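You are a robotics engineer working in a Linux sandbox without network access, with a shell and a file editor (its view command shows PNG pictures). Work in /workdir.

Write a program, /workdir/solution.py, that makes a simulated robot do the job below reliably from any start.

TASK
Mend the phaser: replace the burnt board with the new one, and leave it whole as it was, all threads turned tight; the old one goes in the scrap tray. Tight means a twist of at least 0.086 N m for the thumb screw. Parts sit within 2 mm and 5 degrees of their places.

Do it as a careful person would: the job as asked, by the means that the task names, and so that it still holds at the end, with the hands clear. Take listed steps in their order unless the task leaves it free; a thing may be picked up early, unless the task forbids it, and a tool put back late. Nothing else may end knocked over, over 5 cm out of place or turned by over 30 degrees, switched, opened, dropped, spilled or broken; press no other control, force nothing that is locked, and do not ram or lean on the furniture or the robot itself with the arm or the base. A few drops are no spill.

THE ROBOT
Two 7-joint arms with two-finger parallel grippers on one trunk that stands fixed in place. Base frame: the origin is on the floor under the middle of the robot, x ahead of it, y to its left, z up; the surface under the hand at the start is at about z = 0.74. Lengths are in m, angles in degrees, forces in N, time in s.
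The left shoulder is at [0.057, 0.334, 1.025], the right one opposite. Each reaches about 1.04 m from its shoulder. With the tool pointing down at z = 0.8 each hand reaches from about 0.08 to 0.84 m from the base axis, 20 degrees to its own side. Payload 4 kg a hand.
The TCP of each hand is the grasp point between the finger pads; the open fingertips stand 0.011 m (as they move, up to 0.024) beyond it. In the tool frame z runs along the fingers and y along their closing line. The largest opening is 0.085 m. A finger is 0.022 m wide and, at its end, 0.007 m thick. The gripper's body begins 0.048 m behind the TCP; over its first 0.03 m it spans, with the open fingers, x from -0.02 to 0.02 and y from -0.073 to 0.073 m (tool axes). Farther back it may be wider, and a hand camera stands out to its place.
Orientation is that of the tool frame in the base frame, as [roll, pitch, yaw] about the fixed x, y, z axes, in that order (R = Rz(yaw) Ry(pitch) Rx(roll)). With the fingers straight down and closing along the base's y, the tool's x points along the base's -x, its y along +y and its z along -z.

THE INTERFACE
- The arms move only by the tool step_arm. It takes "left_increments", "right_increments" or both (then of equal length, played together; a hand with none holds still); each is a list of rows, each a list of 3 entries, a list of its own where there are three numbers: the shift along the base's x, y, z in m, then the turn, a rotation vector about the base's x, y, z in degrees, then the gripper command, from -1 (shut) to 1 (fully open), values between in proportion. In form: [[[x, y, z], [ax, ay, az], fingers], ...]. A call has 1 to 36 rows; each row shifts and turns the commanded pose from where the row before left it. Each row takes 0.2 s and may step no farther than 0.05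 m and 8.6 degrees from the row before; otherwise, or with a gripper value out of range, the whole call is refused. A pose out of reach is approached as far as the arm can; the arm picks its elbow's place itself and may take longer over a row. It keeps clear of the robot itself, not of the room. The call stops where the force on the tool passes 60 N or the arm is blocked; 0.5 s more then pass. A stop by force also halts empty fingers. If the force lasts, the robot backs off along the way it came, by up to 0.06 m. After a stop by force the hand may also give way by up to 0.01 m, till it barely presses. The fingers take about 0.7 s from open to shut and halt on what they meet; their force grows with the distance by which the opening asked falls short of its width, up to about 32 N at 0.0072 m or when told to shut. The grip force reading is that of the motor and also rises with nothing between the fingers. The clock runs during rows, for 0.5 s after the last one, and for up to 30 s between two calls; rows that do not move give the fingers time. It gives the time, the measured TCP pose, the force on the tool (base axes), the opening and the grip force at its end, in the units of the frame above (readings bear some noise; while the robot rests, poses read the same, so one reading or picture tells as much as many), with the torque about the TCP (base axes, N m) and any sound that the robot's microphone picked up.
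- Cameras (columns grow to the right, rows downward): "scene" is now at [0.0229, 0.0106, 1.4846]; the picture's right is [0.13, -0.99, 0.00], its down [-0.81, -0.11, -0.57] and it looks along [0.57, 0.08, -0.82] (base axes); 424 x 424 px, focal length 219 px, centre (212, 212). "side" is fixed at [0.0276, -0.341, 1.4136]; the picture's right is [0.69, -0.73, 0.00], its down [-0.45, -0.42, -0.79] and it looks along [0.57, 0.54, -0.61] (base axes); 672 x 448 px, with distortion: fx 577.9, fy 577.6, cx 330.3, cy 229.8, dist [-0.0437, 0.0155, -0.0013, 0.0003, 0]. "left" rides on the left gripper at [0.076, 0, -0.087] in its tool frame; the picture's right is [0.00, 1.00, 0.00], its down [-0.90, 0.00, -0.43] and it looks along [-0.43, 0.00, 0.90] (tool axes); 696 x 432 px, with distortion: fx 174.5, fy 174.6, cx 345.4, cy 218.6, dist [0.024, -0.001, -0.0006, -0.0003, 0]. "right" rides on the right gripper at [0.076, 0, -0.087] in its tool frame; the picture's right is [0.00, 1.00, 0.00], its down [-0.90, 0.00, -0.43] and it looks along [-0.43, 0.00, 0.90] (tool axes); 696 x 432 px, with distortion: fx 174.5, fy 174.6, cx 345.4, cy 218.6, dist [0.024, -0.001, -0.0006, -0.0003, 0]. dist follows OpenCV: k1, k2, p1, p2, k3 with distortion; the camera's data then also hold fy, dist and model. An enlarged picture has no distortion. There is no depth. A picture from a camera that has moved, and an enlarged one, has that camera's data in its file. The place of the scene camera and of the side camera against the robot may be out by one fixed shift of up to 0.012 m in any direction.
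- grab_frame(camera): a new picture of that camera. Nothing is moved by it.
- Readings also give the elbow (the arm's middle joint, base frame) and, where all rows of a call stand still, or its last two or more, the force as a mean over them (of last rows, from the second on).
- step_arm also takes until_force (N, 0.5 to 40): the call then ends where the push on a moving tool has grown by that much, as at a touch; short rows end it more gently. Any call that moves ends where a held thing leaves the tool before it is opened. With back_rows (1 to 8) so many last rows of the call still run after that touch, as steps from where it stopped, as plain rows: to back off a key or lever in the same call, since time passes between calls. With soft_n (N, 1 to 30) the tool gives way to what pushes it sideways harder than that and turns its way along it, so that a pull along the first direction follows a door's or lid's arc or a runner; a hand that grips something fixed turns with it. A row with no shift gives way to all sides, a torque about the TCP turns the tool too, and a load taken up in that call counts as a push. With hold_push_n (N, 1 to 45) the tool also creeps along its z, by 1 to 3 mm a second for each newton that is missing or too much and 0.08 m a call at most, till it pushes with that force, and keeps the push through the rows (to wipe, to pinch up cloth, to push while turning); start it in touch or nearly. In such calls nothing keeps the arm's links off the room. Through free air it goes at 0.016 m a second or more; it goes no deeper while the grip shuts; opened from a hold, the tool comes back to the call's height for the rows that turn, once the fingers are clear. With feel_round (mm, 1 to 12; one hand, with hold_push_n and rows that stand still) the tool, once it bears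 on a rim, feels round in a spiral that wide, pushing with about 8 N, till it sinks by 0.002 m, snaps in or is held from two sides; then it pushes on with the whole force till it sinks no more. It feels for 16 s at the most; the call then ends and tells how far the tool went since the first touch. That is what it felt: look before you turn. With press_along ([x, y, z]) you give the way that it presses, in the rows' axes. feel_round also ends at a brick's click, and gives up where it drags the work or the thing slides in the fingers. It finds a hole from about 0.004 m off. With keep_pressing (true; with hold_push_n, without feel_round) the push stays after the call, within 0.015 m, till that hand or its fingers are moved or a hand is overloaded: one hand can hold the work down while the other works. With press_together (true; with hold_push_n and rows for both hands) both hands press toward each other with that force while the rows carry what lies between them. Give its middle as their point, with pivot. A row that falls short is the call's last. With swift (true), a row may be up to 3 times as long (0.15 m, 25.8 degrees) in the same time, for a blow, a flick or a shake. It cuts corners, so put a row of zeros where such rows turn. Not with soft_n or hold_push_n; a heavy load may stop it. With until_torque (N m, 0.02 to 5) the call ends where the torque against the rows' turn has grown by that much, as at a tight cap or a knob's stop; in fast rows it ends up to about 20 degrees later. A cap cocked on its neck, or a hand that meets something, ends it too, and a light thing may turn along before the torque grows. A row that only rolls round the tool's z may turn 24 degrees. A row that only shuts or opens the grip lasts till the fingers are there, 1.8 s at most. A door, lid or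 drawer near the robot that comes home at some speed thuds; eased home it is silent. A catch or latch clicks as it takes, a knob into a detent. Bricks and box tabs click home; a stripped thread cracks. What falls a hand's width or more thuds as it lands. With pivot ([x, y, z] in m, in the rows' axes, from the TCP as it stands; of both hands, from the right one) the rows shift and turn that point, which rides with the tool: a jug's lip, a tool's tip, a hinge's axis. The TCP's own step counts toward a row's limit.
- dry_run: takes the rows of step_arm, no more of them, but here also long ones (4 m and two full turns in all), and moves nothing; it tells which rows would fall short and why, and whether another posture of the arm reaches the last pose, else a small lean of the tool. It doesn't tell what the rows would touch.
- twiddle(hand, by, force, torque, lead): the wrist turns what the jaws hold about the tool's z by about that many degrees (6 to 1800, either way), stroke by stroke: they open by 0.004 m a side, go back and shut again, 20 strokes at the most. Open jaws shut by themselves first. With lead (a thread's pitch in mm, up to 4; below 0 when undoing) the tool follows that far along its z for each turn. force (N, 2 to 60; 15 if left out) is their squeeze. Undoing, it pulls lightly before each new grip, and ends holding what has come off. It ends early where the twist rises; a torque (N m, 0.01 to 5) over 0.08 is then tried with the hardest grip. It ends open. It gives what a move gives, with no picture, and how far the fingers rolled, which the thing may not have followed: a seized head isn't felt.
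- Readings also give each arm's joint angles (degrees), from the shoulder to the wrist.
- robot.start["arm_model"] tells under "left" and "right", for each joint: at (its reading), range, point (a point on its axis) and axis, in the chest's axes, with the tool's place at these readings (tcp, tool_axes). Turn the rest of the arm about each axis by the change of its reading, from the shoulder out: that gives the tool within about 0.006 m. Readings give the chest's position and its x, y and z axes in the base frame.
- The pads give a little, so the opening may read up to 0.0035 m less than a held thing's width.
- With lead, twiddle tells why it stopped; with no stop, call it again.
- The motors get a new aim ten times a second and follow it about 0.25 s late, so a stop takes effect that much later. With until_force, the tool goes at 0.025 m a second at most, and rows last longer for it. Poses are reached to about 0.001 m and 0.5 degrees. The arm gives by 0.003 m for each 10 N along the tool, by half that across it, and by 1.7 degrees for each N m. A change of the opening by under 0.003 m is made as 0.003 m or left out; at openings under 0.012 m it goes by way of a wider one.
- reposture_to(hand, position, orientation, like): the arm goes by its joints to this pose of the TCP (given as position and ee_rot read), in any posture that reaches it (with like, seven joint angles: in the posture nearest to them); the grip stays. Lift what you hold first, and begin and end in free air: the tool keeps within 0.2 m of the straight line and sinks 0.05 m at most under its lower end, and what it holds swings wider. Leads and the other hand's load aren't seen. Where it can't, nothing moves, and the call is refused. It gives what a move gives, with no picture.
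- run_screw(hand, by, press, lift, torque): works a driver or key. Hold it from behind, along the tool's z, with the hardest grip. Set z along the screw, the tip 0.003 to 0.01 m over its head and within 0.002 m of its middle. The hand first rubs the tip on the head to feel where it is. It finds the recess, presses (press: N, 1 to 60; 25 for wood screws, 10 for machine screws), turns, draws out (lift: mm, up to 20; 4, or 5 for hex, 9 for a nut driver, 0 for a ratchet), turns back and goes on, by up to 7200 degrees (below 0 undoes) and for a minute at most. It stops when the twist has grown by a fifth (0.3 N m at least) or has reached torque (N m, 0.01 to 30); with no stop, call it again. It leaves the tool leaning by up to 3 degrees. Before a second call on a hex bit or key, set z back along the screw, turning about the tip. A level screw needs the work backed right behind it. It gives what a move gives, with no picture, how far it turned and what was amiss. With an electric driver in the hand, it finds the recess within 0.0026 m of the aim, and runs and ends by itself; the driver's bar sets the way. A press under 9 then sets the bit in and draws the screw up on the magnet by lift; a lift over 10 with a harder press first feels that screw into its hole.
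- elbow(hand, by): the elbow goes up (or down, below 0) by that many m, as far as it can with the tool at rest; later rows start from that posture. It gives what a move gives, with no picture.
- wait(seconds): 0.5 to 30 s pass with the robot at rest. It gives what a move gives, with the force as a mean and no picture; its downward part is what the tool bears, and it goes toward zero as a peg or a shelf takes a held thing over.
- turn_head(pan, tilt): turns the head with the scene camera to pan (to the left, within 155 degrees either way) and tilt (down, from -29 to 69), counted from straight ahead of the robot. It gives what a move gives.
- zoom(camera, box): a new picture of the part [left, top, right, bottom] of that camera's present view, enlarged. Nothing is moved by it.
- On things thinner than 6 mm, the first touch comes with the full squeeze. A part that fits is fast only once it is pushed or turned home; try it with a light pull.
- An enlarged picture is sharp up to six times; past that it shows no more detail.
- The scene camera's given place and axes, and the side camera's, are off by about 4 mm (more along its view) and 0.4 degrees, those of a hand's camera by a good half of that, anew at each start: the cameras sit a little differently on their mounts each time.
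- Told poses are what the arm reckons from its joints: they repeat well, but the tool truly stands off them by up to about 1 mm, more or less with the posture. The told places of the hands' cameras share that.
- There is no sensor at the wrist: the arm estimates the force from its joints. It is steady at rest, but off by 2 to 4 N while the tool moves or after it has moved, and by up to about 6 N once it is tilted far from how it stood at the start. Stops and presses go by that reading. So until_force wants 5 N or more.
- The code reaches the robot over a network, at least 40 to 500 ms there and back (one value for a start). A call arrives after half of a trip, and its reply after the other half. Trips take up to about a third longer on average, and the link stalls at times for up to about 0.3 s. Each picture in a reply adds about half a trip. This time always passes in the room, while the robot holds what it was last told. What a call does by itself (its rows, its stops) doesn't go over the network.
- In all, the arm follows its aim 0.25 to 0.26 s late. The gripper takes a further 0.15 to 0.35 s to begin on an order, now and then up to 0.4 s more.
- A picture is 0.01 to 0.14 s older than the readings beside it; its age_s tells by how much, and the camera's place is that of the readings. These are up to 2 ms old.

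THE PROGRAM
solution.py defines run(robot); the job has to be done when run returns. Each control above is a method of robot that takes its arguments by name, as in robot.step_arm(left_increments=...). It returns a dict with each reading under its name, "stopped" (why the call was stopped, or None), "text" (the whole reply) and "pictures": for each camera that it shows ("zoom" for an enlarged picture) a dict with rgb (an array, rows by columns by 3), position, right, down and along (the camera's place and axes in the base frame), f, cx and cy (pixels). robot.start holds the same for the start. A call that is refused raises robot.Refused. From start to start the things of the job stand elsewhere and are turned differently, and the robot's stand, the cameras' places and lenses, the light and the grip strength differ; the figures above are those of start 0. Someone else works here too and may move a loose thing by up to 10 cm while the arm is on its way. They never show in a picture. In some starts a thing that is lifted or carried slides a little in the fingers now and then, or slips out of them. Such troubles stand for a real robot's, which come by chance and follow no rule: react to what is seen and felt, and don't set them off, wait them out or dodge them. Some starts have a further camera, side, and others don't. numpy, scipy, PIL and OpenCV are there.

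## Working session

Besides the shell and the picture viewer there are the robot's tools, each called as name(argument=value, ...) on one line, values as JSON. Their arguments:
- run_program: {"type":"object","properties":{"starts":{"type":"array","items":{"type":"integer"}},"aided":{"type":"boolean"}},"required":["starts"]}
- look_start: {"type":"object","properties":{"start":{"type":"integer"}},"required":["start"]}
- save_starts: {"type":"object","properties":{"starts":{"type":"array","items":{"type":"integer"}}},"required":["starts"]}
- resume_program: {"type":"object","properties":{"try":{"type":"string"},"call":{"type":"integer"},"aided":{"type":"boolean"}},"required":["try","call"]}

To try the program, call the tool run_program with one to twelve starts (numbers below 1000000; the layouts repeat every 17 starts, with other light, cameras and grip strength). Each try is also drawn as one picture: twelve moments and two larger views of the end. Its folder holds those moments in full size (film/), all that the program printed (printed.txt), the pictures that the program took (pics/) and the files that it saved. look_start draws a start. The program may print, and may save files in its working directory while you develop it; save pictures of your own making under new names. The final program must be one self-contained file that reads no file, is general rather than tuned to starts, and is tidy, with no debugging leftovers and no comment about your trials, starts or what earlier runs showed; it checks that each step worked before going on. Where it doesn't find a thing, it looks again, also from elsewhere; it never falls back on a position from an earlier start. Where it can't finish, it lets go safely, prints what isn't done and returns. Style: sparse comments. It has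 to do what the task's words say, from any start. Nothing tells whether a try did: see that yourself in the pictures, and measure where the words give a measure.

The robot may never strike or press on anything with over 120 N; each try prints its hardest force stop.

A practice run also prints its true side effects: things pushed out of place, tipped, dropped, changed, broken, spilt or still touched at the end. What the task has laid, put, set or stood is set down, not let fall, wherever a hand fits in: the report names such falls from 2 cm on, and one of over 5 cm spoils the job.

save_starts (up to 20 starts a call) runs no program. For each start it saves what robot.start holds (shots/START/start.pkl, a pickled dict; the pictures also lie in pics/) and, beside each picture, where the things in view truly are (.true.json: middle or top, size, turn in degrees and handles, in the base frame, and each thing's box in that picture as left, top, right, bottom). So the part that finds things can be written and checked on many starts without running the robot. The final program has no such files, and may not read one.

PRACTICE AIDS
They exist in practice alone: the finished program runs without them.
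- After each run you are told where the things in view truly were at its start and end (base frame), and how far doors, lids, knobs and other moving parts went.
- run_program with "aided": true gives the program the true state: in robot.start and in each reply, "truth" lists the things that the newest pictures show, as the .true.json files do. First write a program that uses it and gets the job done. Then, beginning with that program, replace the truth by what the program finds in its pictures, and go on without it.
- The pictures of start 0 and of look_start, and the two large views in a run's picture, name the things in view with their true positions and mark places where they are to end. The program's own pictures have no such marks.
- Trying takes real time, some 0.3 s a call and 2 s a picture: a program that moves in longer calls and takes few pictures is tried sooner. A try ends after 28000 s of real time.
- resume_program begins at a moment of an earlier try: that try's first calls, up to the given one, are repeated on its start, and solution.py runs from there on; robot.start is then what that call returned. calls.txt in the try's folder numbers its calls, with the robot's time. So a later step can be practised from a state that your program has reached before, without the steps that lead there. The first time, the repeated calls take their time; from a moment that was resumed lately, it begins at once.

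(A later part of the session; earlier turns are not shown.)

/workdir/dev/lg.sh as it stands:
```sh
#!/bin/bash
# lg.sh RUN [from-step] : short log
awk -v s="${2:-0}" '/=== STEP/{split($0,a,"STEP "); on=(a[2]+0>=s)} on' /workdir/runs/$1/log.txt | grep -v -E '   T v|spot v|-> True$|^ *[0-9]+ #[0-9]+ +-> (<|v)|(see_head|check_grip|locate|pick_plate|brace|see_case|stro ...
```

run_program(starts=[87,109,110,111,112,113,114,115,116,117,118,119])

```text
start 87: the program ran to its end; ended at 1052 s after 377 calls; force stops 0; side effects: none; picture: runs/073_start87/film.png
truly, at the start (base frame, m): back plate middle [0.55, -0.06, 0.813], turned -90.0 degrees; new board middle [0.309, 0.004, 0.752], turned -45.0 degrees; thumb screw middle [0.55, -0.007, 0.813], turned -90.0 degrees; thumb screw middle [0.55, -0.112, 0.813], turned -90.0 degrees; scrap top [0.612, -0.243, 0.744], turned -90.0 degrees; bone top nut middle [0.515, 0.351, 0.753], turned 0.0 degrees; phaser pedal middle [0.55, -0.06, 0.783], turned -90.0 degrees; pole piece middle [0.532, -0.346, 0.759], turned -90.0 degrees; pole piece middle [0.532, -0.378, 0.759], turned -90.0 degrees; screw block middle [0.505, -0.23, 0.749], turned -90.0 degrees; pole piece middle [0.568, -0.346, 0.759], turned -90.0 degrees; bush washer middle [0.533, 0.399, 0.757], turned -90.0 degrees; bush nut middle [0.495, 0.399, 0.752], turned -39.0 degrees; pole piece middle [0.532, -0.41, 0.759], turned -90.0 degrees; pole piece middle [0.568, -0.378, 0.759], turned -90.0 degrees; pole piece middle [0.568, -0.41, 0.759], turned -90.0 degrees
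truly, at the end (base frame, m): back plate middle [0.55, -0.059, 0.813], turned -89.0 degrees; new board middle [0.55, -0.045, 0.792], turned -89.0 degrees; thumb screw middle [0.55, -0.007, 0.813], turned 122.0 degrees; thumb screw middle [0.551, -0.112, 0.813], turned 39.0 degrees; burnt board middle [0.61, -0.243, 0.756], turned -90.0 degrees; scrap top [0.612, -0.243, 0.744], turned -90.0 degrees; bush nut middle [0.495, 0.399, 0.752], turned -39.0 degrees; bone top nut middle [0.515, 0.351, 0.753], turned 0.0 degrees; bush nut middle [0.495, 0.441, 0.752], turned -56.0 degrees; pole piece middle [0.532, -0.346, 0.759], turned -90.0 degrees; pole piece middle [0.532, -0.378, 0.759], turned -90.0 degrees; ukulele neck middle [0.41, 0.548, 0.767], turned -90.0 degrees; pole piece middle [0.532, -0.41, 0.759], turned -90.0 degrees; bush washer middle [0.533, 0.399, 0.757], turned -90.0 degrees; pole piece middle [0.532, -0.442, 0.759], turned -90.0 degrees; bush nut middle [0.495, 0.483, 0.752], turned -73.0 degrees
ran through at 1051 s

start 109: the program ran to its end; ended at 967 s after 351 calls; force stops 0; side effects: none; picture: runs/073_start109/film.png
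truly, at the start (base frame, m): back plate middle [0.55, -0.01, 0.813], turned -90.0 degrees; new board middle [0.391, 0.035, 0.752], turned 162.0 degrees; thumb screw middle [0.55, 0.043, 0.813], turned -90.0 degrees; thumb screw middle [0.55, -0.063, 0.813], turned -90.0 degrees; scrap top [0.612, -0.193, 0.744], turned -90.0 degrees; phaser pedal middle [0.55, -0.01, 0.783], turned -90.0 degrees; screw block middle [0.505, -0.18, 0.749], turned -90.0 degrees; pole piece middle [0.532, -0.296, 0.759], turned -90.0 degrees; pole piece middle [0.532, -0.328, 0.759], turned -90.0 degrees; pole piece middle [0.568, -0.296, 0.759], turned -90.0 degrees; pole piece middle [0.532, -0.36, 0.759], turned -90.0 degrees; pole piece middle [0.568, -0.328, 0.759], turned -90.0 degrees; bone top nut middle [0.515, 0.401, 0.753], turned 0.0 degrees; pole block middle [0.55, -0.344, 0.748], turned -90.0 degrees; pole piece middle [0.532, -0.392, 0.759], turned -90.0 degrees; pole piece middle [0.568, -0.36, 0.759], turned -90.0 degrees
truly, at the end (base frame, m): back plate middle [0.55, -0.009, 0.813], turned -90.0 degrees; new board middle [0.549, 0.005, 0.792], turned -90.0 degrees; thumb screw middle [0.549, 0.043, 0.813], turned 32.0 degrees; thumb screw middle [0.549, -0.062, 0.813], turned 28.0 degrees; burnt board middle [0.61, -0.193, 0.756], turned -90.0 degrees; scrap top [0.612, -0.193, 0.744], turned -90.0 degrees; bone top nut middle [0.515, 0.401, 0.753], turned 0.0 degrees; pole piece middle [0.532, -0.36, 0.759], turned -90.0 degrees; bush nut middle [0.495, 0.449, 0.752], turned -39.0 degrees; pole piece middle [0.532, -0.328, 0.759], turned -90.0 degrees; pole piece middle [0.532, -0.392, 0.759], turned -90.0 degrees; pole piece middle [0.532, -0.296, 0.759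], turned -90.0 degrees; bush washer middle [0.533, 0.449, 0.757], turned -90.0 degrees; bush nut middle [0.495, 0.491, 0.752], turned -56.0 degrees; pole piece middle [0.568, -0.36, 0.759], turned -90.0 degrees; pole block middle [0.55, -0.344, 0.748], turned -90.0 degrees
ran through at 966 s

start 110: the program ran to its end; ended at 890 s after 375 calls; force stops 0; side effects: none; picture: runs/073_start110/film.png
truly, at the start (base frame, m): back plate middle [0.55, -0.11, 0.813], turned -90.0 degrees; new board middle [0.425, -0.056, 0.752], turned 94.0 degrees; thumb screw middle [0.55, -0.057, 0.813], turned -90.0 degrees; thumb screw middle [0.55, -0.162, 0.813], turned -90.0 degrees; scrap top [0.612, -0.293, 0.744], turned -90.0 degrees; phaser pedal middle [0.55, -0.11, 0.783], turned -90.0 degrees; bone top nut middle [0.515, 0.301, 0.753], turned 0.0 degrees; screw block middle [0.505, -0.28, 0.749], turned -90.0 degrees; bush nut middle [0.495, 0.349, 0.752], turned -39.0 degrees; bush washer middle [0.533, 0.349, 0.757], turned -90.0 degrees; pole piece middle [0.532, -0.396, 0.759], turned -90.0 degrees; pole piece middle [0.532, -0.428, 0.759], turned -90.0 degrees; pole piece middle [0.568, -0.396, 0.759], turned -90.0 degrees; bush nut middle [0.495, 0.391, 0.752], turned -56.0 degrees; bush washer middle [0.533, 0.391, 0.757], turned -90.0 degrees; fittings board middle [0.515, 0.385, 0.748], turned -90.0 degrees
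truly, at the end (base frame, m): back plate middle [0.549, -0.11, 0.813], turned -90.0 degrees; new board middle [0.55, -0.095, 0.792], turned -90.0 degrees; thumb screw middle [0.549, -0.057, 0.813], turned 31.0 degrees; thumb screw middle [0.55, -0.162, 0.813], turned 40.0 degrees; burnt board middle [0.61, -0.293, 0.756], turned -90.0 degrees; scrap top [0.612, -0.293, 0.744], turned -90.0 degrees; ukulele neck middle [0.41, 0.498, 0.767], turned -90.0 degrees; bush nut middle [0.495, 0.349, 0.752], turned -39.0 degrees; bush nut middle [0.495, 0.391, 0.752], turned -56.0 degrees; neck stand middle [0.41, 0.482, 0.748], turned -90.0 degrees; bush nut middle [0.495, 0.433, 0.752], turned -73.0 degrees; pole piece middle [0.532, -0.396, 0.759], turned -90.0 degrees; bone top nut middle [0.515, 0.301, 0.753], turned 0.0 degrees; bush washer middle [0.533, 0.349, 0.757], turned -90.0 degrees; bush washer middle [0.533, 0.391, 0.757], turned -90.0 degrees; screw block middle [0.505, -0.28, 0.749], turned -90.0 degrees
ran through at 890 s

start 111: the program ran to its end; ended at 935 s after 367 calls; force stops 0; side effects: none; picture: runs/073_start111/film.png
truly, at the start (base frame, m): back plate middle [0.7, -0.11, 0.813], turned -90.0 degrees; new board middle [0.602, 0.044, 0.752], turned 147.0 degrees; thumb screw middle [0.7, -0.057, 0.813], turned -90.0 degrees; thumb screw middle [0.7, -0.162, 0.813], turned -90.0 degrees; scrap top [0.762, -0.293, 0.744], turned -90.0 degrees; screw block middle [0.655, -0.28, 0.749], turned -90.0 degrees; pole piece middle [0.682, -0.396, 0.759], turned -90.0 degrees; pole piece middle [0.682, -0.428, 0.759], turned -90.0 degrees; phaser pedal middle [0.7, -0.11, 0.783], turned -90.0 degrees; pole piece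 middle [0.682, -0.46, 0.759], turned -90.0 degrees; pole piece middle [0.718, -0.396, 0.759], turned -90.0 degrees; bone top nut middle [0.665, 0.301, 0.753], turned 0.0 degrees; pole piece middle [0.718, -0.428, 0.759], turned -90.0 degrees; pole piece middle [0.682, -0.492, 0.759], turned -90.0 degrees
truly, at the end (base frame, m): back plate middle [0.7, -0.11, 0.813], turned -90.0 degrees; new board middle [0.7, -0.096, 0.792], turned -90.0 degrees; thumb screw middle [0.699, -0.058, 0.813], turned 60.0 degrees; thumb screw middle [0.7, -0.163, 0.813], turned 42.0 degrees; burnt board middle [0.761, -0.294, 0.756], turned -90.0 degrees; scrap top [0.762, -0.293, 0.744], turned -90.0 degrees; ukulele neck middle [0.56, 0.498, 0.767], turned -90.0 degrees; neck stand middle [0.56, 0.482, 0.748], turned -90.0 degrees; bush nut middle [0.645, 0.349, 0.752], turned -39.0 degrees; bush nut middle [0.645, 0.391, 0.752], turned -56.0 degrees; bush nut middle [0.645, 0.433, 0.752], turned -73.0 degrees; bush nut middle [0.645, 0.475, 0.752], turned -90.0 degrees; screw block middle [0.655, -0.28, 0.749], turned -90.0 degrees; bone top nut middle [0.665, 0.301, 0.753], turned 0.0 degrees; fittings board middle [0.665, 0.385, 0.748], turned -90.0 degrees; pole piece middle [0.682, -0.396, 0.759], turned -90.0 degrees
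ran through at 935 s

start 112: the program ran to its end; ended at 921 s after 353 calls; force stops 0; side effects: none; picture: runs/073_start112/film.png
truly, at the start (base frame, m): back plate middle [0.7, -0.06, 0.813], turned -90.0 degrees; new board middle [0.716, 0.142, 0.752], turned -166.0 degrees; thumb screw middle [0.7, -0.007, 0.813], turned -90.0 degrees; thumb screw middle [0.7, -0.112, 0.813], turned -90.0 degrees; scrap top [0.762, -0.243, 0.744], turned -90.0 degrees; screw block middle [0.655, -0.23, 0.749], turned -90.0 degrees; pole piece middle [0.682, -0.346, 0.759], turned -90.0 degrees; pole piece middle [0.682, -0.378, 0.759], turned -90.0 degrees; pole piece middle [0.682, -0.41, 0.759], turned -90.0 degrees; pole piece middle [0.718, -0.346, 0.759], turned -90.0 degrees; pole piece middle [0.682, -0.442, 0.759], turned -90.0 degrees; pole piece middle [0.718, -0.378, 0.759], turned -90.0 degrees; pole block middle [0.7, -0.394, 0.748], turned -90.0 degrees; pole piece middle [0.718, -0.41, 0.759], turned -90.0 degrees; pole piece middle [0.718, -0.442, 0.759], turned -90.0 degrees; phaser pedal middle [0.7, -0.06, 0.783], turned -90.0 degrees
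truly, at the end (base frame, m): back plate middle [0.7, -0.059, 0.813], turned -90.0 degrees; new board middle [0.7, -0.046, 0.792], turned -90.0 degrees; thumb screw middle [0.699, -0.007, 0.813], turned 58.0 degrees; thumb screw middle [0.7, -0.112, 0.813], turned 43.0 degrees; burnt board middle [0.76, -0.242, 0.756], turned -90.0 degrees; scrap top [0.762, -0.243, 0.744], turned -90.0 degrees; ukulele neck middle [0.56, 0.548, 0.767], turned -90.0 degrees; neck stand middle [0.56, 0.532, 0.748], turned -90.0 degrees; bush nut middle [0.645, 0.399, 0.752], turned -39.0 degrees; bush nut middle [0.645, 0.441, 0.752], turned -56.0 degrees; bone top nut middle [0.665, 0.351, 0.753], turned 0.0 degrees; bush nut middle [0.645, 0.483, 0.752], turned -73.0 degrees; pole piece middle [0.682, -0.346, 0.759], turned -90.0 degrees; pole piece middle [0.682, -0.378, 0.759], turned -90.0 degrees; pole piece middle [0.682, -0.41, 0.759], turned -90.0 degrees; bush washer middle [0.683, 0.399, 0.757], turned -90.0 degrees
ran through at 921 s

start 113: the program ran to its end; ended at 877 s after 344 calls; force stops 0; side effects: none; picture: runs/073_start113/film.png
truly, at the start (base frame, m): back plate middle [0.55, -0.06, 0.813], turned -90.0 degrees; new board middle [0.363, 0.048, 0.752], turned -108.0 degrees; thumb screw middle [0.55, -0.007, 0.813], turned -90.0 degrees; thumb screw middle [0.55, -0.112, 0.813], turned -90.0 degrees; scrap top [0.612, -0.243, 0.744], turned -90.0 degrees; pole piece middle [0.532, -0.346, 0.759], turned -90.0 degrees; pole piece middle [0.532, -0.378, 0.759], turned -90.0 degrees; screw block middle [0.505, -0.23, 0.749], turned -90.0 degrees; pole piece middle [0.568, -0.346, 0.759], turned -90.0 degrees; pole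 piece middle [0.532, -0.41, 0.759], turned -90.0 degrees; pole piece middle [0.568, -0.378, 0.759], turned -90.0 degrees; pole block middle [0.55, -0.394, 0.748], turned -90.0 degrees; pole piece middle [0.568, -0.41, 0.759], turned -90.0 degrees; pole piece middle [0.532, -0.442, 0.759], turned -90.0 degrees; pole piece middle [0.568, -0.442, 0.759], turned -90.0 degrees; scrap tray middle [0.612, -0.243, 0.751], turned -90.0 degrees
truly, at the end (base frame, m): back plate middle [0.55, -0.06, 0.813], turned -89.0 degrees; new board middle [0.55, -0.045, 0.792], turned -89.0 degrees; thumb screw middle [0.55, -0.007, 0.813], turned 40.0 degrees; thumb screw middle [0.551, -0.112, 0.813], turned 27.0 degrees; burnt board middle [0.608, -0.242, 0.756], turned -90.0 degrees; scrap top [0.612, -0.243, 0.744], turned -90.0 degrees; bush nut middle [0.495, 0.399, 0.752], turned -39.0 degrees; bone top nut middle [0.515, 0.351, 0.753], turned 0.0 degrees; bush nut middle [0.495, 0.441, 0.752], turned -56.0 degrees; ukulele neck middle [0.41, 0.548, 0.767], turned -90.0 degrees; pole piece middle [0.532, -0.346, 0.759], turned -90.0 degrees; pole piece middle [0.532, -0.378, 0.759], turned -90.0 degrees; pole piece middle [0.532, -0.41, 0.759], turned -90.0 degrees; bush washer middle [0.533, 0.399, 0.757], turned -90.0 degrees; pole piece middle [0.532, -0.442, 0.759], turned -90.0 degrees; bush nut middle [0.495, 0.483, 0.752], turned -73.0 degrees
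ran through at 877 s

start 114: the program ran to its end; ended at 922 s after 364 calls; force stops 0; side effects: none; picture: runs/073_start114/film.png
truly, at the start (base frame, m): back plate middle [0.6, -0.06, 0.813], turned -90.0 degrees; new board middle [0.681, 0.182, 0.752], turned 56.0 degrees; thumb screw middle [0.6, -0.007, 0.813], turned -90.0 degrees; thumb screw middle [0.6, -0.113, 0.813], turned -90.0 degrees; scrap top [0.662, -0.243, 0.744], turned -90.0 degrees; phaser pedal middle [0.6, -0.06, 0.783], turned -90.0 degrees; screw block middle [0.555, -0.23, 0.749], turned -90.0 degrees; bone top nut middle [0.565, 0.351, 0.753], turned 0.0 degrees; pole piece middle [0.582, -0.346, 0.759], turned -90.0 degrees; pole piece middle [0.582, -0.378, 0.759], turned -90.0 degrees; bush nut middle [0.545, 0.399, 0.752], turned -39.0 degrees; pole piece middle [0.618, -0.346, 0.759], turned -90.0 degrees; bush washer middle [0.583, 0.399, 0.757], turned -90.0 degrees; pole piece middle [0.582, -0.41, 0.759], turned -90.0 degrees; pole piece middle [0.618, -0.378, 0.759], turned -90.0 degrees
truly, at the end (base frame, m): back plate middle [0.6, -0.061, 0.813], turned -90.0 degrees; new board middle [0.599, -0.046, 0.792], turned -90.0 degrees; thumb screw middle [0.599, -0.008, 0.813], turned 50.0 degrees; thumb screw middle [0.6, -0.113, 0.813], turned 34.0 degrees; burnt board middle [0.659, -0.243, 0.756], turned -90.0 degrees; scrap top [0.662, -0.243, 0.744], turned -90.0 degrees; ukulele neck middle [0.46, 0.548, 0.767], turned -90.0 degrees; bush nut middle [0.545, 0.399, 0.752], turned -39.0 degrees; bush nut middle [0.545, 0.441, 0.752], turned -56.0 degrees; bone top nut middle [0.565, 0.351, 0.753], turned 0.0 degrees; neck stand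 middle [0.46, 0.532, 0.748], turned -90.0 degrees; pole piece middle [0.582, -0.346, 0.759], turned -90.0 degrees; pole piece middle [0.582, -0.378, 0.759], turned -90.0 degrees; pole piece middle [0.582, -0.41, 0.759], turned -90.0 degrees; bush washer middle [0.583, 0.399, 0.757], turned -90.0 degrees; bush nut middle [0.545, 0.483, 0.752], turned -73.0 degrees
ran through at 922 s

start 115: the program ran to its end; ended at 943 s after 361 calls; force stops 0; side effects: none; picture: runs/073_start115/film.png
truly, at the start (base frame, m): back plate middle [0.65, 0.09, 0.813], turned -90.0 degrees; new board middle [0.506, 0.11, 0.752], turned -31.0 degrees; thumb screw middle [0.65, 0.143, 0.813], turned -90.0 degrees; thumb screw middle [0.65, 0.037, 0.813], turned -90.0 degrees; scrap top [0.712, -0.093, 0.744], turned -90.0 degrees; pole piece middle [0.632, -0.196, 0.759], turned -90.0 degrees; pole piece middle [0.632, -0.228, 0.759], turned -90.0 degrees; pole piece middle [0.632, -0.26, 0.759], turned -90.0 degrees; pole piece middle [0.668, -0.196, 0.759], turned -90.0 degrees; screw block middle [0.605, -0.08, 0.749], turned -90.0 degrees; pole piece middle [0.632, -0.292, 0.759], turned -90.0 degrees; pole piece middle [0.668, -0.228, 0.759], turned -90.0 degrees; pole block middle [0.65, -0.244, 0.748], turned -90.0 degrees; pole piece middle [0.668, -0.26, 0.759], turned -90.0 degrees; pole piece middle [0.668, -0.292, 0.759], turned -90.0 degrees; scrap tray middle [0.712, -0.093, 0.751], turned -90.0 degrees
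truly, at the end (base frame, m): back plate middle [0.649, 0.09, 0.813], turned -90.0 degrees; new board middle [0.649, 0.104, 0.792], turned -90.0 degrees; thumb screw middle [0.649, 0.143, 0.813], turned 128.0 degrees; thumb screw middle [0.65, 0.038, 0.813], turned 45.0 degrees; burnt board middle [0.709, -0.093, 0.756], turned -90.0 degrees; scrap top [0.713, -0.093, 0.744], turned -90.0 degrees; pole piece middle [0.632, -0.292, 0.759], turned -90.0 degrees; pole piece middle [0.632, -0.26, 0.759], turned -90.0 degrees; bone top nut middle [0.615, 0.501, 0.753], turned 0.0 degrees; pole piece middle [0.632, -0.228, 0.759], turned -90.0 degrees; bush nut middle [0.595, 0.549, 0.752], turned -39.0 degrees; pole piece middle [0.668, -0.292, 0.759], turned -90.0 degrees; pole piece middle [0.632, -0.196, 0.759], turned -90.0 degrees; pole block middle [0.65, -0.244, 0.748], turned -90.0 degrees; pole piece middle [0.668, -0.26, 0.759], turned -90.0 degrees; pole piece middle [0.668, -0.228, 0.759], turned -90.0 degrees
ran through at 943 s

start 116: the program ran to its end; ended at 876 s after 355 calls; force stops 0; side effects: none; picture: runs/073_start116/film.png
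truly, at the start (base frame, m): back plate middle [0.6, -0.01, 0.813], turned -90.0 degrees; new board middle [0.578, 0.141, 0.752], turned 51.0 degrees; thumb screw middle [0.6, 0.043, 0.813], turned -90.0 degrees; thumb screw middle [0.6, -0.062, 0.813], turned -90.0 degrees; scrap top [0.662, -0.193, 0.744], turned -90.0 degrees; screw block middle [0.555, -0.18, 0.749], turned -90.0 degrees; pole piece middle [0.582, -0.296, 0.759], turned -90.0 degrees; pole piece middle [0.582, -0.328, 0.759], turned -90.0 degrees; phaser pedal middle [0.6, -0.01, 0.783], turned -90.0 degrees; pole piece middle [0.618, -0.296, 0.759], turned -90.0 degrees; pole piece middle [0.582, -0.36, 0.759], turned -90.0 degrees; pole piece middle [0.618, -0.328, 0.759], turned -90.0 degrees; pole block middle [0.6, -0.344, 0.748], turned -90.0 degrees; scrap tray middle [0.662, -0.193, 0.751], turned -90.0 degrees; pole piece middle [0.582, -0.392, 0.759], turned -90.0 degrees; pole piece middle [0.618, -0.36, 0.759], turned -90.0 degrees
truly, at the end (base frame, m): back plate middle [0.6, -0.01, 0.813], turned -89.0 degrees; new board middle [0.6, 0.004, 0.792], turned -90.0 degrees; thumb screw middle [0.599, 0.042, 0.813], turned 50.0 degrees; thumb screw middle [0.6, -0.063, 0.813], turned 39.0 degrees; burnt board middle [0.659, -0.193, 0.756], turned -90.0 degrees; scrap top [0.662, -0.193, 0.744], turned -90.0 degrees; bush nut middle [0.545, 0.449, 0.752], turned -39.0 degrees; bone top nut middle [0.565, 0.401, 0.753], turned 0.0 degrees; pole piece middle [0.582, -0.36, 0.759], turned -90.0 degrees; pole piece middle [0.582, -0.328, 0.759], turned -90.0 degrees; pole piece middle [0.582, -0.392, 0.759], turned -90.0 degrees; pole piece middle [0.582, -0.296, 0.759], turned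 -90.0 degrees; bush nut middle [0.545, 0.491, 0.752], turned -56.0 degrees; ukulele neck middle [0.46, 0.598, 0.767], turned -90.0 degrees; bush washer middle [0.583, 0.449, 0.757], turned -90.0 degrees; pole block middle [0.6, -0.344, 0.748], turned -90.0 degrees
ran through at 876 s

start 117: the program ran to its end; ended at 992 s after 365 calls; force stops 0; side effects: none; picture: runs/073_start117/film.png
truly, at the start (base frame, m): back plate middle [0.6, -0.01, 0.813], turned -90.0 degrees; new board middle [0.655, 0.186, 0.752], turned -120.0 degrees; thumb screw middle [0.6, 0.043, 0.813], turned -90.0 degrees; thumb screw middle [0.6, -0.062, 0.813], turned -90.0 degrees; scrap top [0.662, -0.193, 0.744], turned -90.0 degrees; screw block middle [0.555, -0.18, 0.749], turned -90.0 degrees; phaser pedal middle [0.6, -0.01, 0.783], turned -90.0 degrees; pole piece middle [0.582, -0.296, 0.759], turned -90.0 degrees; pole piece middle [0.582, -0.328, 0.759], turned -90.0 degrees; pole piece middle [0.618, -0.296, 0.759], turned -90.0 degrees; bone top nut middle [0.565, 0.401, 0.753], turned 0.0 degrees; pole piece middle [0.582, -0.36, 0.759], turned -90.0 degrees; pole piece middle [0.618, -0.328, 0.759], turned -90.0 degrees; scrap tray middle [0.662, -0.193, 0.751], turned -90.0 degrees; pole block middle [0.6, -0.344, 0.748], turned -90.0 degrees; bush nut middle [0.545, 0.449, 0.752], turned -39.0 degrees
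truly, at the end (base frame, m): back plate middle [0.6, -0.011, 0.813], turned -90.0 degrees; new board middle [0.6, 0.004, 0.792], turned -90.0 degrees; thumb screw middle [0.599, 0.042, 0.813], turned 45.0 degrees; thumb screw middle [0.6, -0.063, 0.813], turned 36.0 degrees; burnt board middle [0.661, -0.192, 0.756], turned -90.0 degrees; scrap top [0.662, -0.193, 0.744], turned -90.0 degrees; bush nut middle [0.545, 0.449, 0.752], turned -39.0 degrees; bone top nut middle [0.565, 0.401, 0.753], turned 0.0 degrees; pole piece middle [0.582, -0.36, 0.759], turned -90.0 degrees; pole piece middle [0.582, -0.392, 0.759], turned -90.0 degrees; pole piece middle [0.582, -0.328, 0.759], turned -90.0 degrees; pole piece middle [0.582, -0.296, 0.759], turned -90.0 degrees; bush nut middle [0.545, 0.491, 0.752], turned -56.0 degrees; ukulele neck middle [0.46, 0.598, 0.767], turned -90.0 degrees; bush washer middle [0.583, 0.449, 0.757], turned -90.0 degrees; pole block middle [0.6, -0.344, 0.748], turned -90.0 degrees
ran through at 992 s

start 118: the program ran to its end; ended at 259 s after 131 calls; force stops 0; side effects: none; picture: runs/073_start118/film.png
truly, at the start (base frame, m): back plate middle [0.55, -0.01, 0.813], turned -90.0 degrees; new board middle [0.43, 0.026, 0.752], turned 76.0 degrees; thumb screw middle [0.55, 0.043, 0.813], turned -90.0 degrees; thumb screw middle [0.55, -0.063, 0.813], turned -90.0 degrees; scrap top [0.612, -0.193, 0.744], turned -90.0 degrees; screw block middle [0.505, -0.18, 0.749], turned -90.0 degrees; pole piece middle [0.532, -0.296, 0.759], turned -90.0 degrees; pole piece middle [0.568, -0.296, 0.759], turned -90.0 degrees; pole piece middle [0.532, -0.328, 0.759], turned -90.0 degrees; scrap tray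 middle [0.612, -0.193, 0.751], turned -90.0 degrees; pole piece middle [0.568, -0.328, 0.759], turned -90.0 degrees; phaser pedal middle [0.55, -0.01, 0.783], turned -90.0 degrees; pole piece middle [0.532, -0.36, 0.759], turned -90.0 degrees; pole block middle [0.55, -0.344, 0.748], turned -90.0 degrees; pole piece middle [0.568, -0.36, 0.759], turned -90.0 degrees; pole piece middle [0.532, -0.392, 0.759], turned -90.0 degrees
truly, at the end (base frame, m): back plate middle [0.55, -0.01, 0.813], turned -90.0 degrees; new board middle [0.43, 0.026, 0.752], turned 76.0 degrees; thumb screw middle [0.55, 0.042, 0.813], turned -90.0 degrees; thumb screw middle [0.506, -0.202, 0.759], turned 105.0 degrees; scrap top [0.612, -0.193, 0.744], turned -90.0 degrees; bone top nut middle [0.515, 0.401, 0.753], turned 0.0 degrees; pole piece middle [0.532, -0.36, 0.759], turned -90.0 degrees; bush nut middle [0.495, 0.449, 0.752], turned -39.0 degrees; pole piece middle [0.532, -0.328, 0.759], turned -90.0 degrees; pole piece middle [0.532, -0.392, 0.759], turned -90.0 degrees; pole piece middle [0.532, -0.296, 0.759], turned -90.0 degrees; bush washer middle [0.533, 0.449, 0.757], turned -90.0 degrees; bush nut middle [0.495, 0.491, 0.752], turned -56.0 degrees; pole piece middle [0.568, -0.36, 0.759], turned -90.0 degrees; pole block middle [0.55, -0.344, 0.748], turned -90.0 degrees; pole piece middle [0.568, -0.328, 0.759], turned -90.0 degrees
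Stopped: it failed time and again. Not done: undoing the right screw, undoing the left screw, taking the plate off, scrapping the burnt board, fitting the new board, putting the plate on, tightening the left screw, tightening the right screw.
ran through at 259 s

start 119: the program ran to its end; ended at 889 s after 357 calls; force stops 0; side effects: none; picture: runs/073_start119/film.png
truly, at the start (base frame, m): back plate middle [0.55, 0.04, 0.813], turned -90.0 degrees; new board middle [0.582, 0.253, 0.752], turned 123.0 degrees; thumb screw middle [0.55, 0.093, 0.813], turned -90.0 degrees; thumb screw middle [0.55, -0.012, 0.813], turned -90.0 degrees; scrap top [0.612, -0.143, 0.744], turned -90.0 degrees; screw block middle [0.505, -0.13, 0.749], turned -90.0 degrees; pole piece middle [0.532, -0.246, 0.759], turned -90.0 degrees; pole piece middle [0.568, -0.246, 0.759], turned -90.0 degrees; scrap tray middle [0.612, -0.143, 0.751], turned -90.0 degrees; pole piece middle [0.532, -0.278, 0.759], turned -90.0 degrees; pole piece middle [0.568, -0.278, 0.759], turned -90.0 degrees; phaser pedal middle [0.55, 0.04, 0.783], turned -90.0 degrees; pole piece middle [0.532, -0.31, 0.759], turned -90.0 degrees; pole piece middle [0.568, -0.31, 0.759], turned -90.0 degrees; pole block middle [0.55, -0.294, 0.748], turned -90.0 degrees; pole piece middle [0.532, -0.342, 0.759], turned -90.0 degrees
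truly, at the end (base frame, m): back plate middle [0.55, 0.039, 0.813], turned -90.0 degrees; new board middle [0.549, 0.054, 0.792], turned -89.0 degrees; thumb screw middle [0.549, 0.092, 0.813], turned 37.0 degrees; thumb screw middle [0.55, -0.013, 0.813], turned 32.0 degrees; burnt board middle [0.609, -0.144, 0.756], turned -90.0 degrees; scrap top [0.612, -0.143, 0.744], turned -90.0 degrees; pole piece middle [0.532, -0.342, 0.759], turned -90.0 degrees; pole piece middle [0.532, -0.31, 0.759], turned -90.0 degrees; bone top nut middle [0.515, 0.451, 0.753], turned 0.0 degrees; pole piece middle [0.532, -0.278, 0.759], turned -90.0 degrees; bush nut middle [0.495, 0.499, 0.752], turned -39.0 degrees; pole piece middle [0.532, -0.246, 0.759], turned -90.0 degrees; pole piece middle [0.568, -0.342, 0.759], turned -90.0 degrees; pole piece middle [0.568, -0.31, 0.759], turned -90.0 degrees; pole block middle [0.55, -0.294, 0.748], turned -90.0 degrees; pole piece middle [0.568, -0.278, 0.759], turned -90.0 degrees
ran through at 889 s
```

```bash
cd /workdir && dev/lg.sh 073_start118 1 | head -150
```

```text
 58 #40 === STEP 1 undoing the right screw
 58 #40 undo_screw -1
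 60 #43 head v8 <550.2 -62.9 811.5 y-0.1> from <550.3 -63.0 811.5 y-0.1>
 60 #43 pick R thumb screw <550.2 -62.9 811.5 y-0.1> 0 [0.0000 -0.0000]
 65 #46 * r uf8 [550.9 -63.1 813.5] [179.9, 0.1, 180.0] F [-0.3, 1.0, 0.0] w 0.0267 
 69 #50 settled [0.7 1.1 0. ] lean [ 0. -0.] yaw 0.0 J [1, 60, -60, 78, 52, 71, 116]
 170 #60 * r {'hand': 'right', 'by': -720, 'lead': -0.7} [551.5 -63.4 822.9] [-180.0, -0.2, -129.7] F [-1.2, 2.2, -1.3] w 0.0167 fingers rolled: -230.0 | strokes: 2 | stopped: it has come off its thread and is 
 171 #62 head v9 <550.9 -63.9 820.7 y50.3> from <551.3 -63.5 820.7 y50.3>
 174 #64 park_screw R -1
 174 #64 carry_to R screw block -0.022 0 0.045
 176 #66 fit v10 280 <505.1 -180.5 757.9 y-0.1> q0.88 from <505.1 -180.4 758.0 y0.0>
 176 #67 head v11 <502.1 -204.7 803.2 y0.0> from <502.3 -204.9 803.2 y0.0>
 176 #67 insert R <505.1 -202.5 758.0 y0.0> 0.009 0.0045
 182 #71 * r {} [ 506.4 -203.2 771.4] [-179.9, -0.4, -180.0] F [0.4, 1.6, 0.2] w 0.0 stopped in row 2 (right hand): the held thing left the tool; the commanded pose is now the measured one
 182 #71 LOST in insert (thumb screw <505.7 -203.0 769.1 y0.0>)
 182 #71 LOST in park_screw (thumb screw <505.7 -203.0 769.1 y0.0>)
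 182 #71 LOST in undo_screw (thumb screw <505.7 -203.0 769.1 y0.0>)
 187 #73 home r [-83, 10, -86, 104, 10, 75, 175]
 187 #73 undo_screw -1
 191 #76 head v12 None from <550.3 -63.0 811.5 y-0.1>
 193 #78 head v13 None from <550.3 -63.0 811.5 y-0.1>
 194 #80 head v14 None from <550.3 -63.0 811.5 y-0.1>
 194 #80 -> False
 197 #81 home r [-83, 11, -87, 104, 11, 76, 173]
 197 #81 undo_screw -1
 201 #84 head v15 None from <550.3 -63.0 811.5 y-0.1>
 203 #86 head v16 None from <550.3 -63.0 811.5 y-0.1>
 204 #88 head v17 None from <550.3 -63.0 811.5 y-0.1>
 204 #88 -> False
 207 #89 home r [-83, 12, -90, 104, 13, 76, 171]
 207 #89 undo_screw -1
 211 #92 head v18 None from <550.3 -63.0 811.5 y-0.1>
 213 #94 head v19 None from <550.3 -63.0 811.5 y-0.1>
 214 #96 head v20 None from <550.3 -63.0 811.5 y-0.1>
 214 #96 -> False
 217 #97 home r [-83, 14, -91, 104, 15, 76, 168]
 217 #97 undo_screw -1
 221 #100 head v21 None from <550.3 -63.0 811.5 y-0.1>
 222 #102 head v22 None from <550.3 -63.0 811.5 y-0.1>
 224 #104 head v23 None from <550.3 -63.0 811.5 y-0.1>
 224 #104 -> False
 227 #105 home r [-82, 18, -94, 104, 18, 78, 163]
 227 #105 undo_screw -1
 231 #108 head v24 None from <550.3 -63.0 811.5 y-0.1>
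 232 #110 head v25 None from <550.3 -63.0 811.5 y-0.1>
 234 #112 head v26 None from <550.3 -63.0 811.5 y-0.1>
 234 #112 -> False
 237 #113 home r [-81, 20, -96, 104, 21, 79, 160]
 237 #113 undo_screw -1
 241 #116 head v27 None from <550.3 -63.0 811.5 y-0.1>
 242 #118 head v28 None from <550.3 -63.0 811.5 y-0.1>
 244 #120 head v29 None from <550.3 -63.0 811.5 y-0.1>
 244 #120 -> False
 247 #121 home r [-78, 25, -100, 104, 25, 81, 154]
 247 #121 undo_screw -1
 251 #124 head v30 None from <550.3 -63.0 811.5 y-0.1>
 252 #126 head v31 None from <550.3 -63.0 811.5 y-0.1>
 253 #128 head v32 None from <550.3 -63.0 811.5 y-0.1>
 253 #128 -> False
 256 #129 home r [-79, 24, -99, 104, 24, 80, 156]
 256 #129 <run_path>.Stuck: it failed time and again
 256 #129 withdraw 
```

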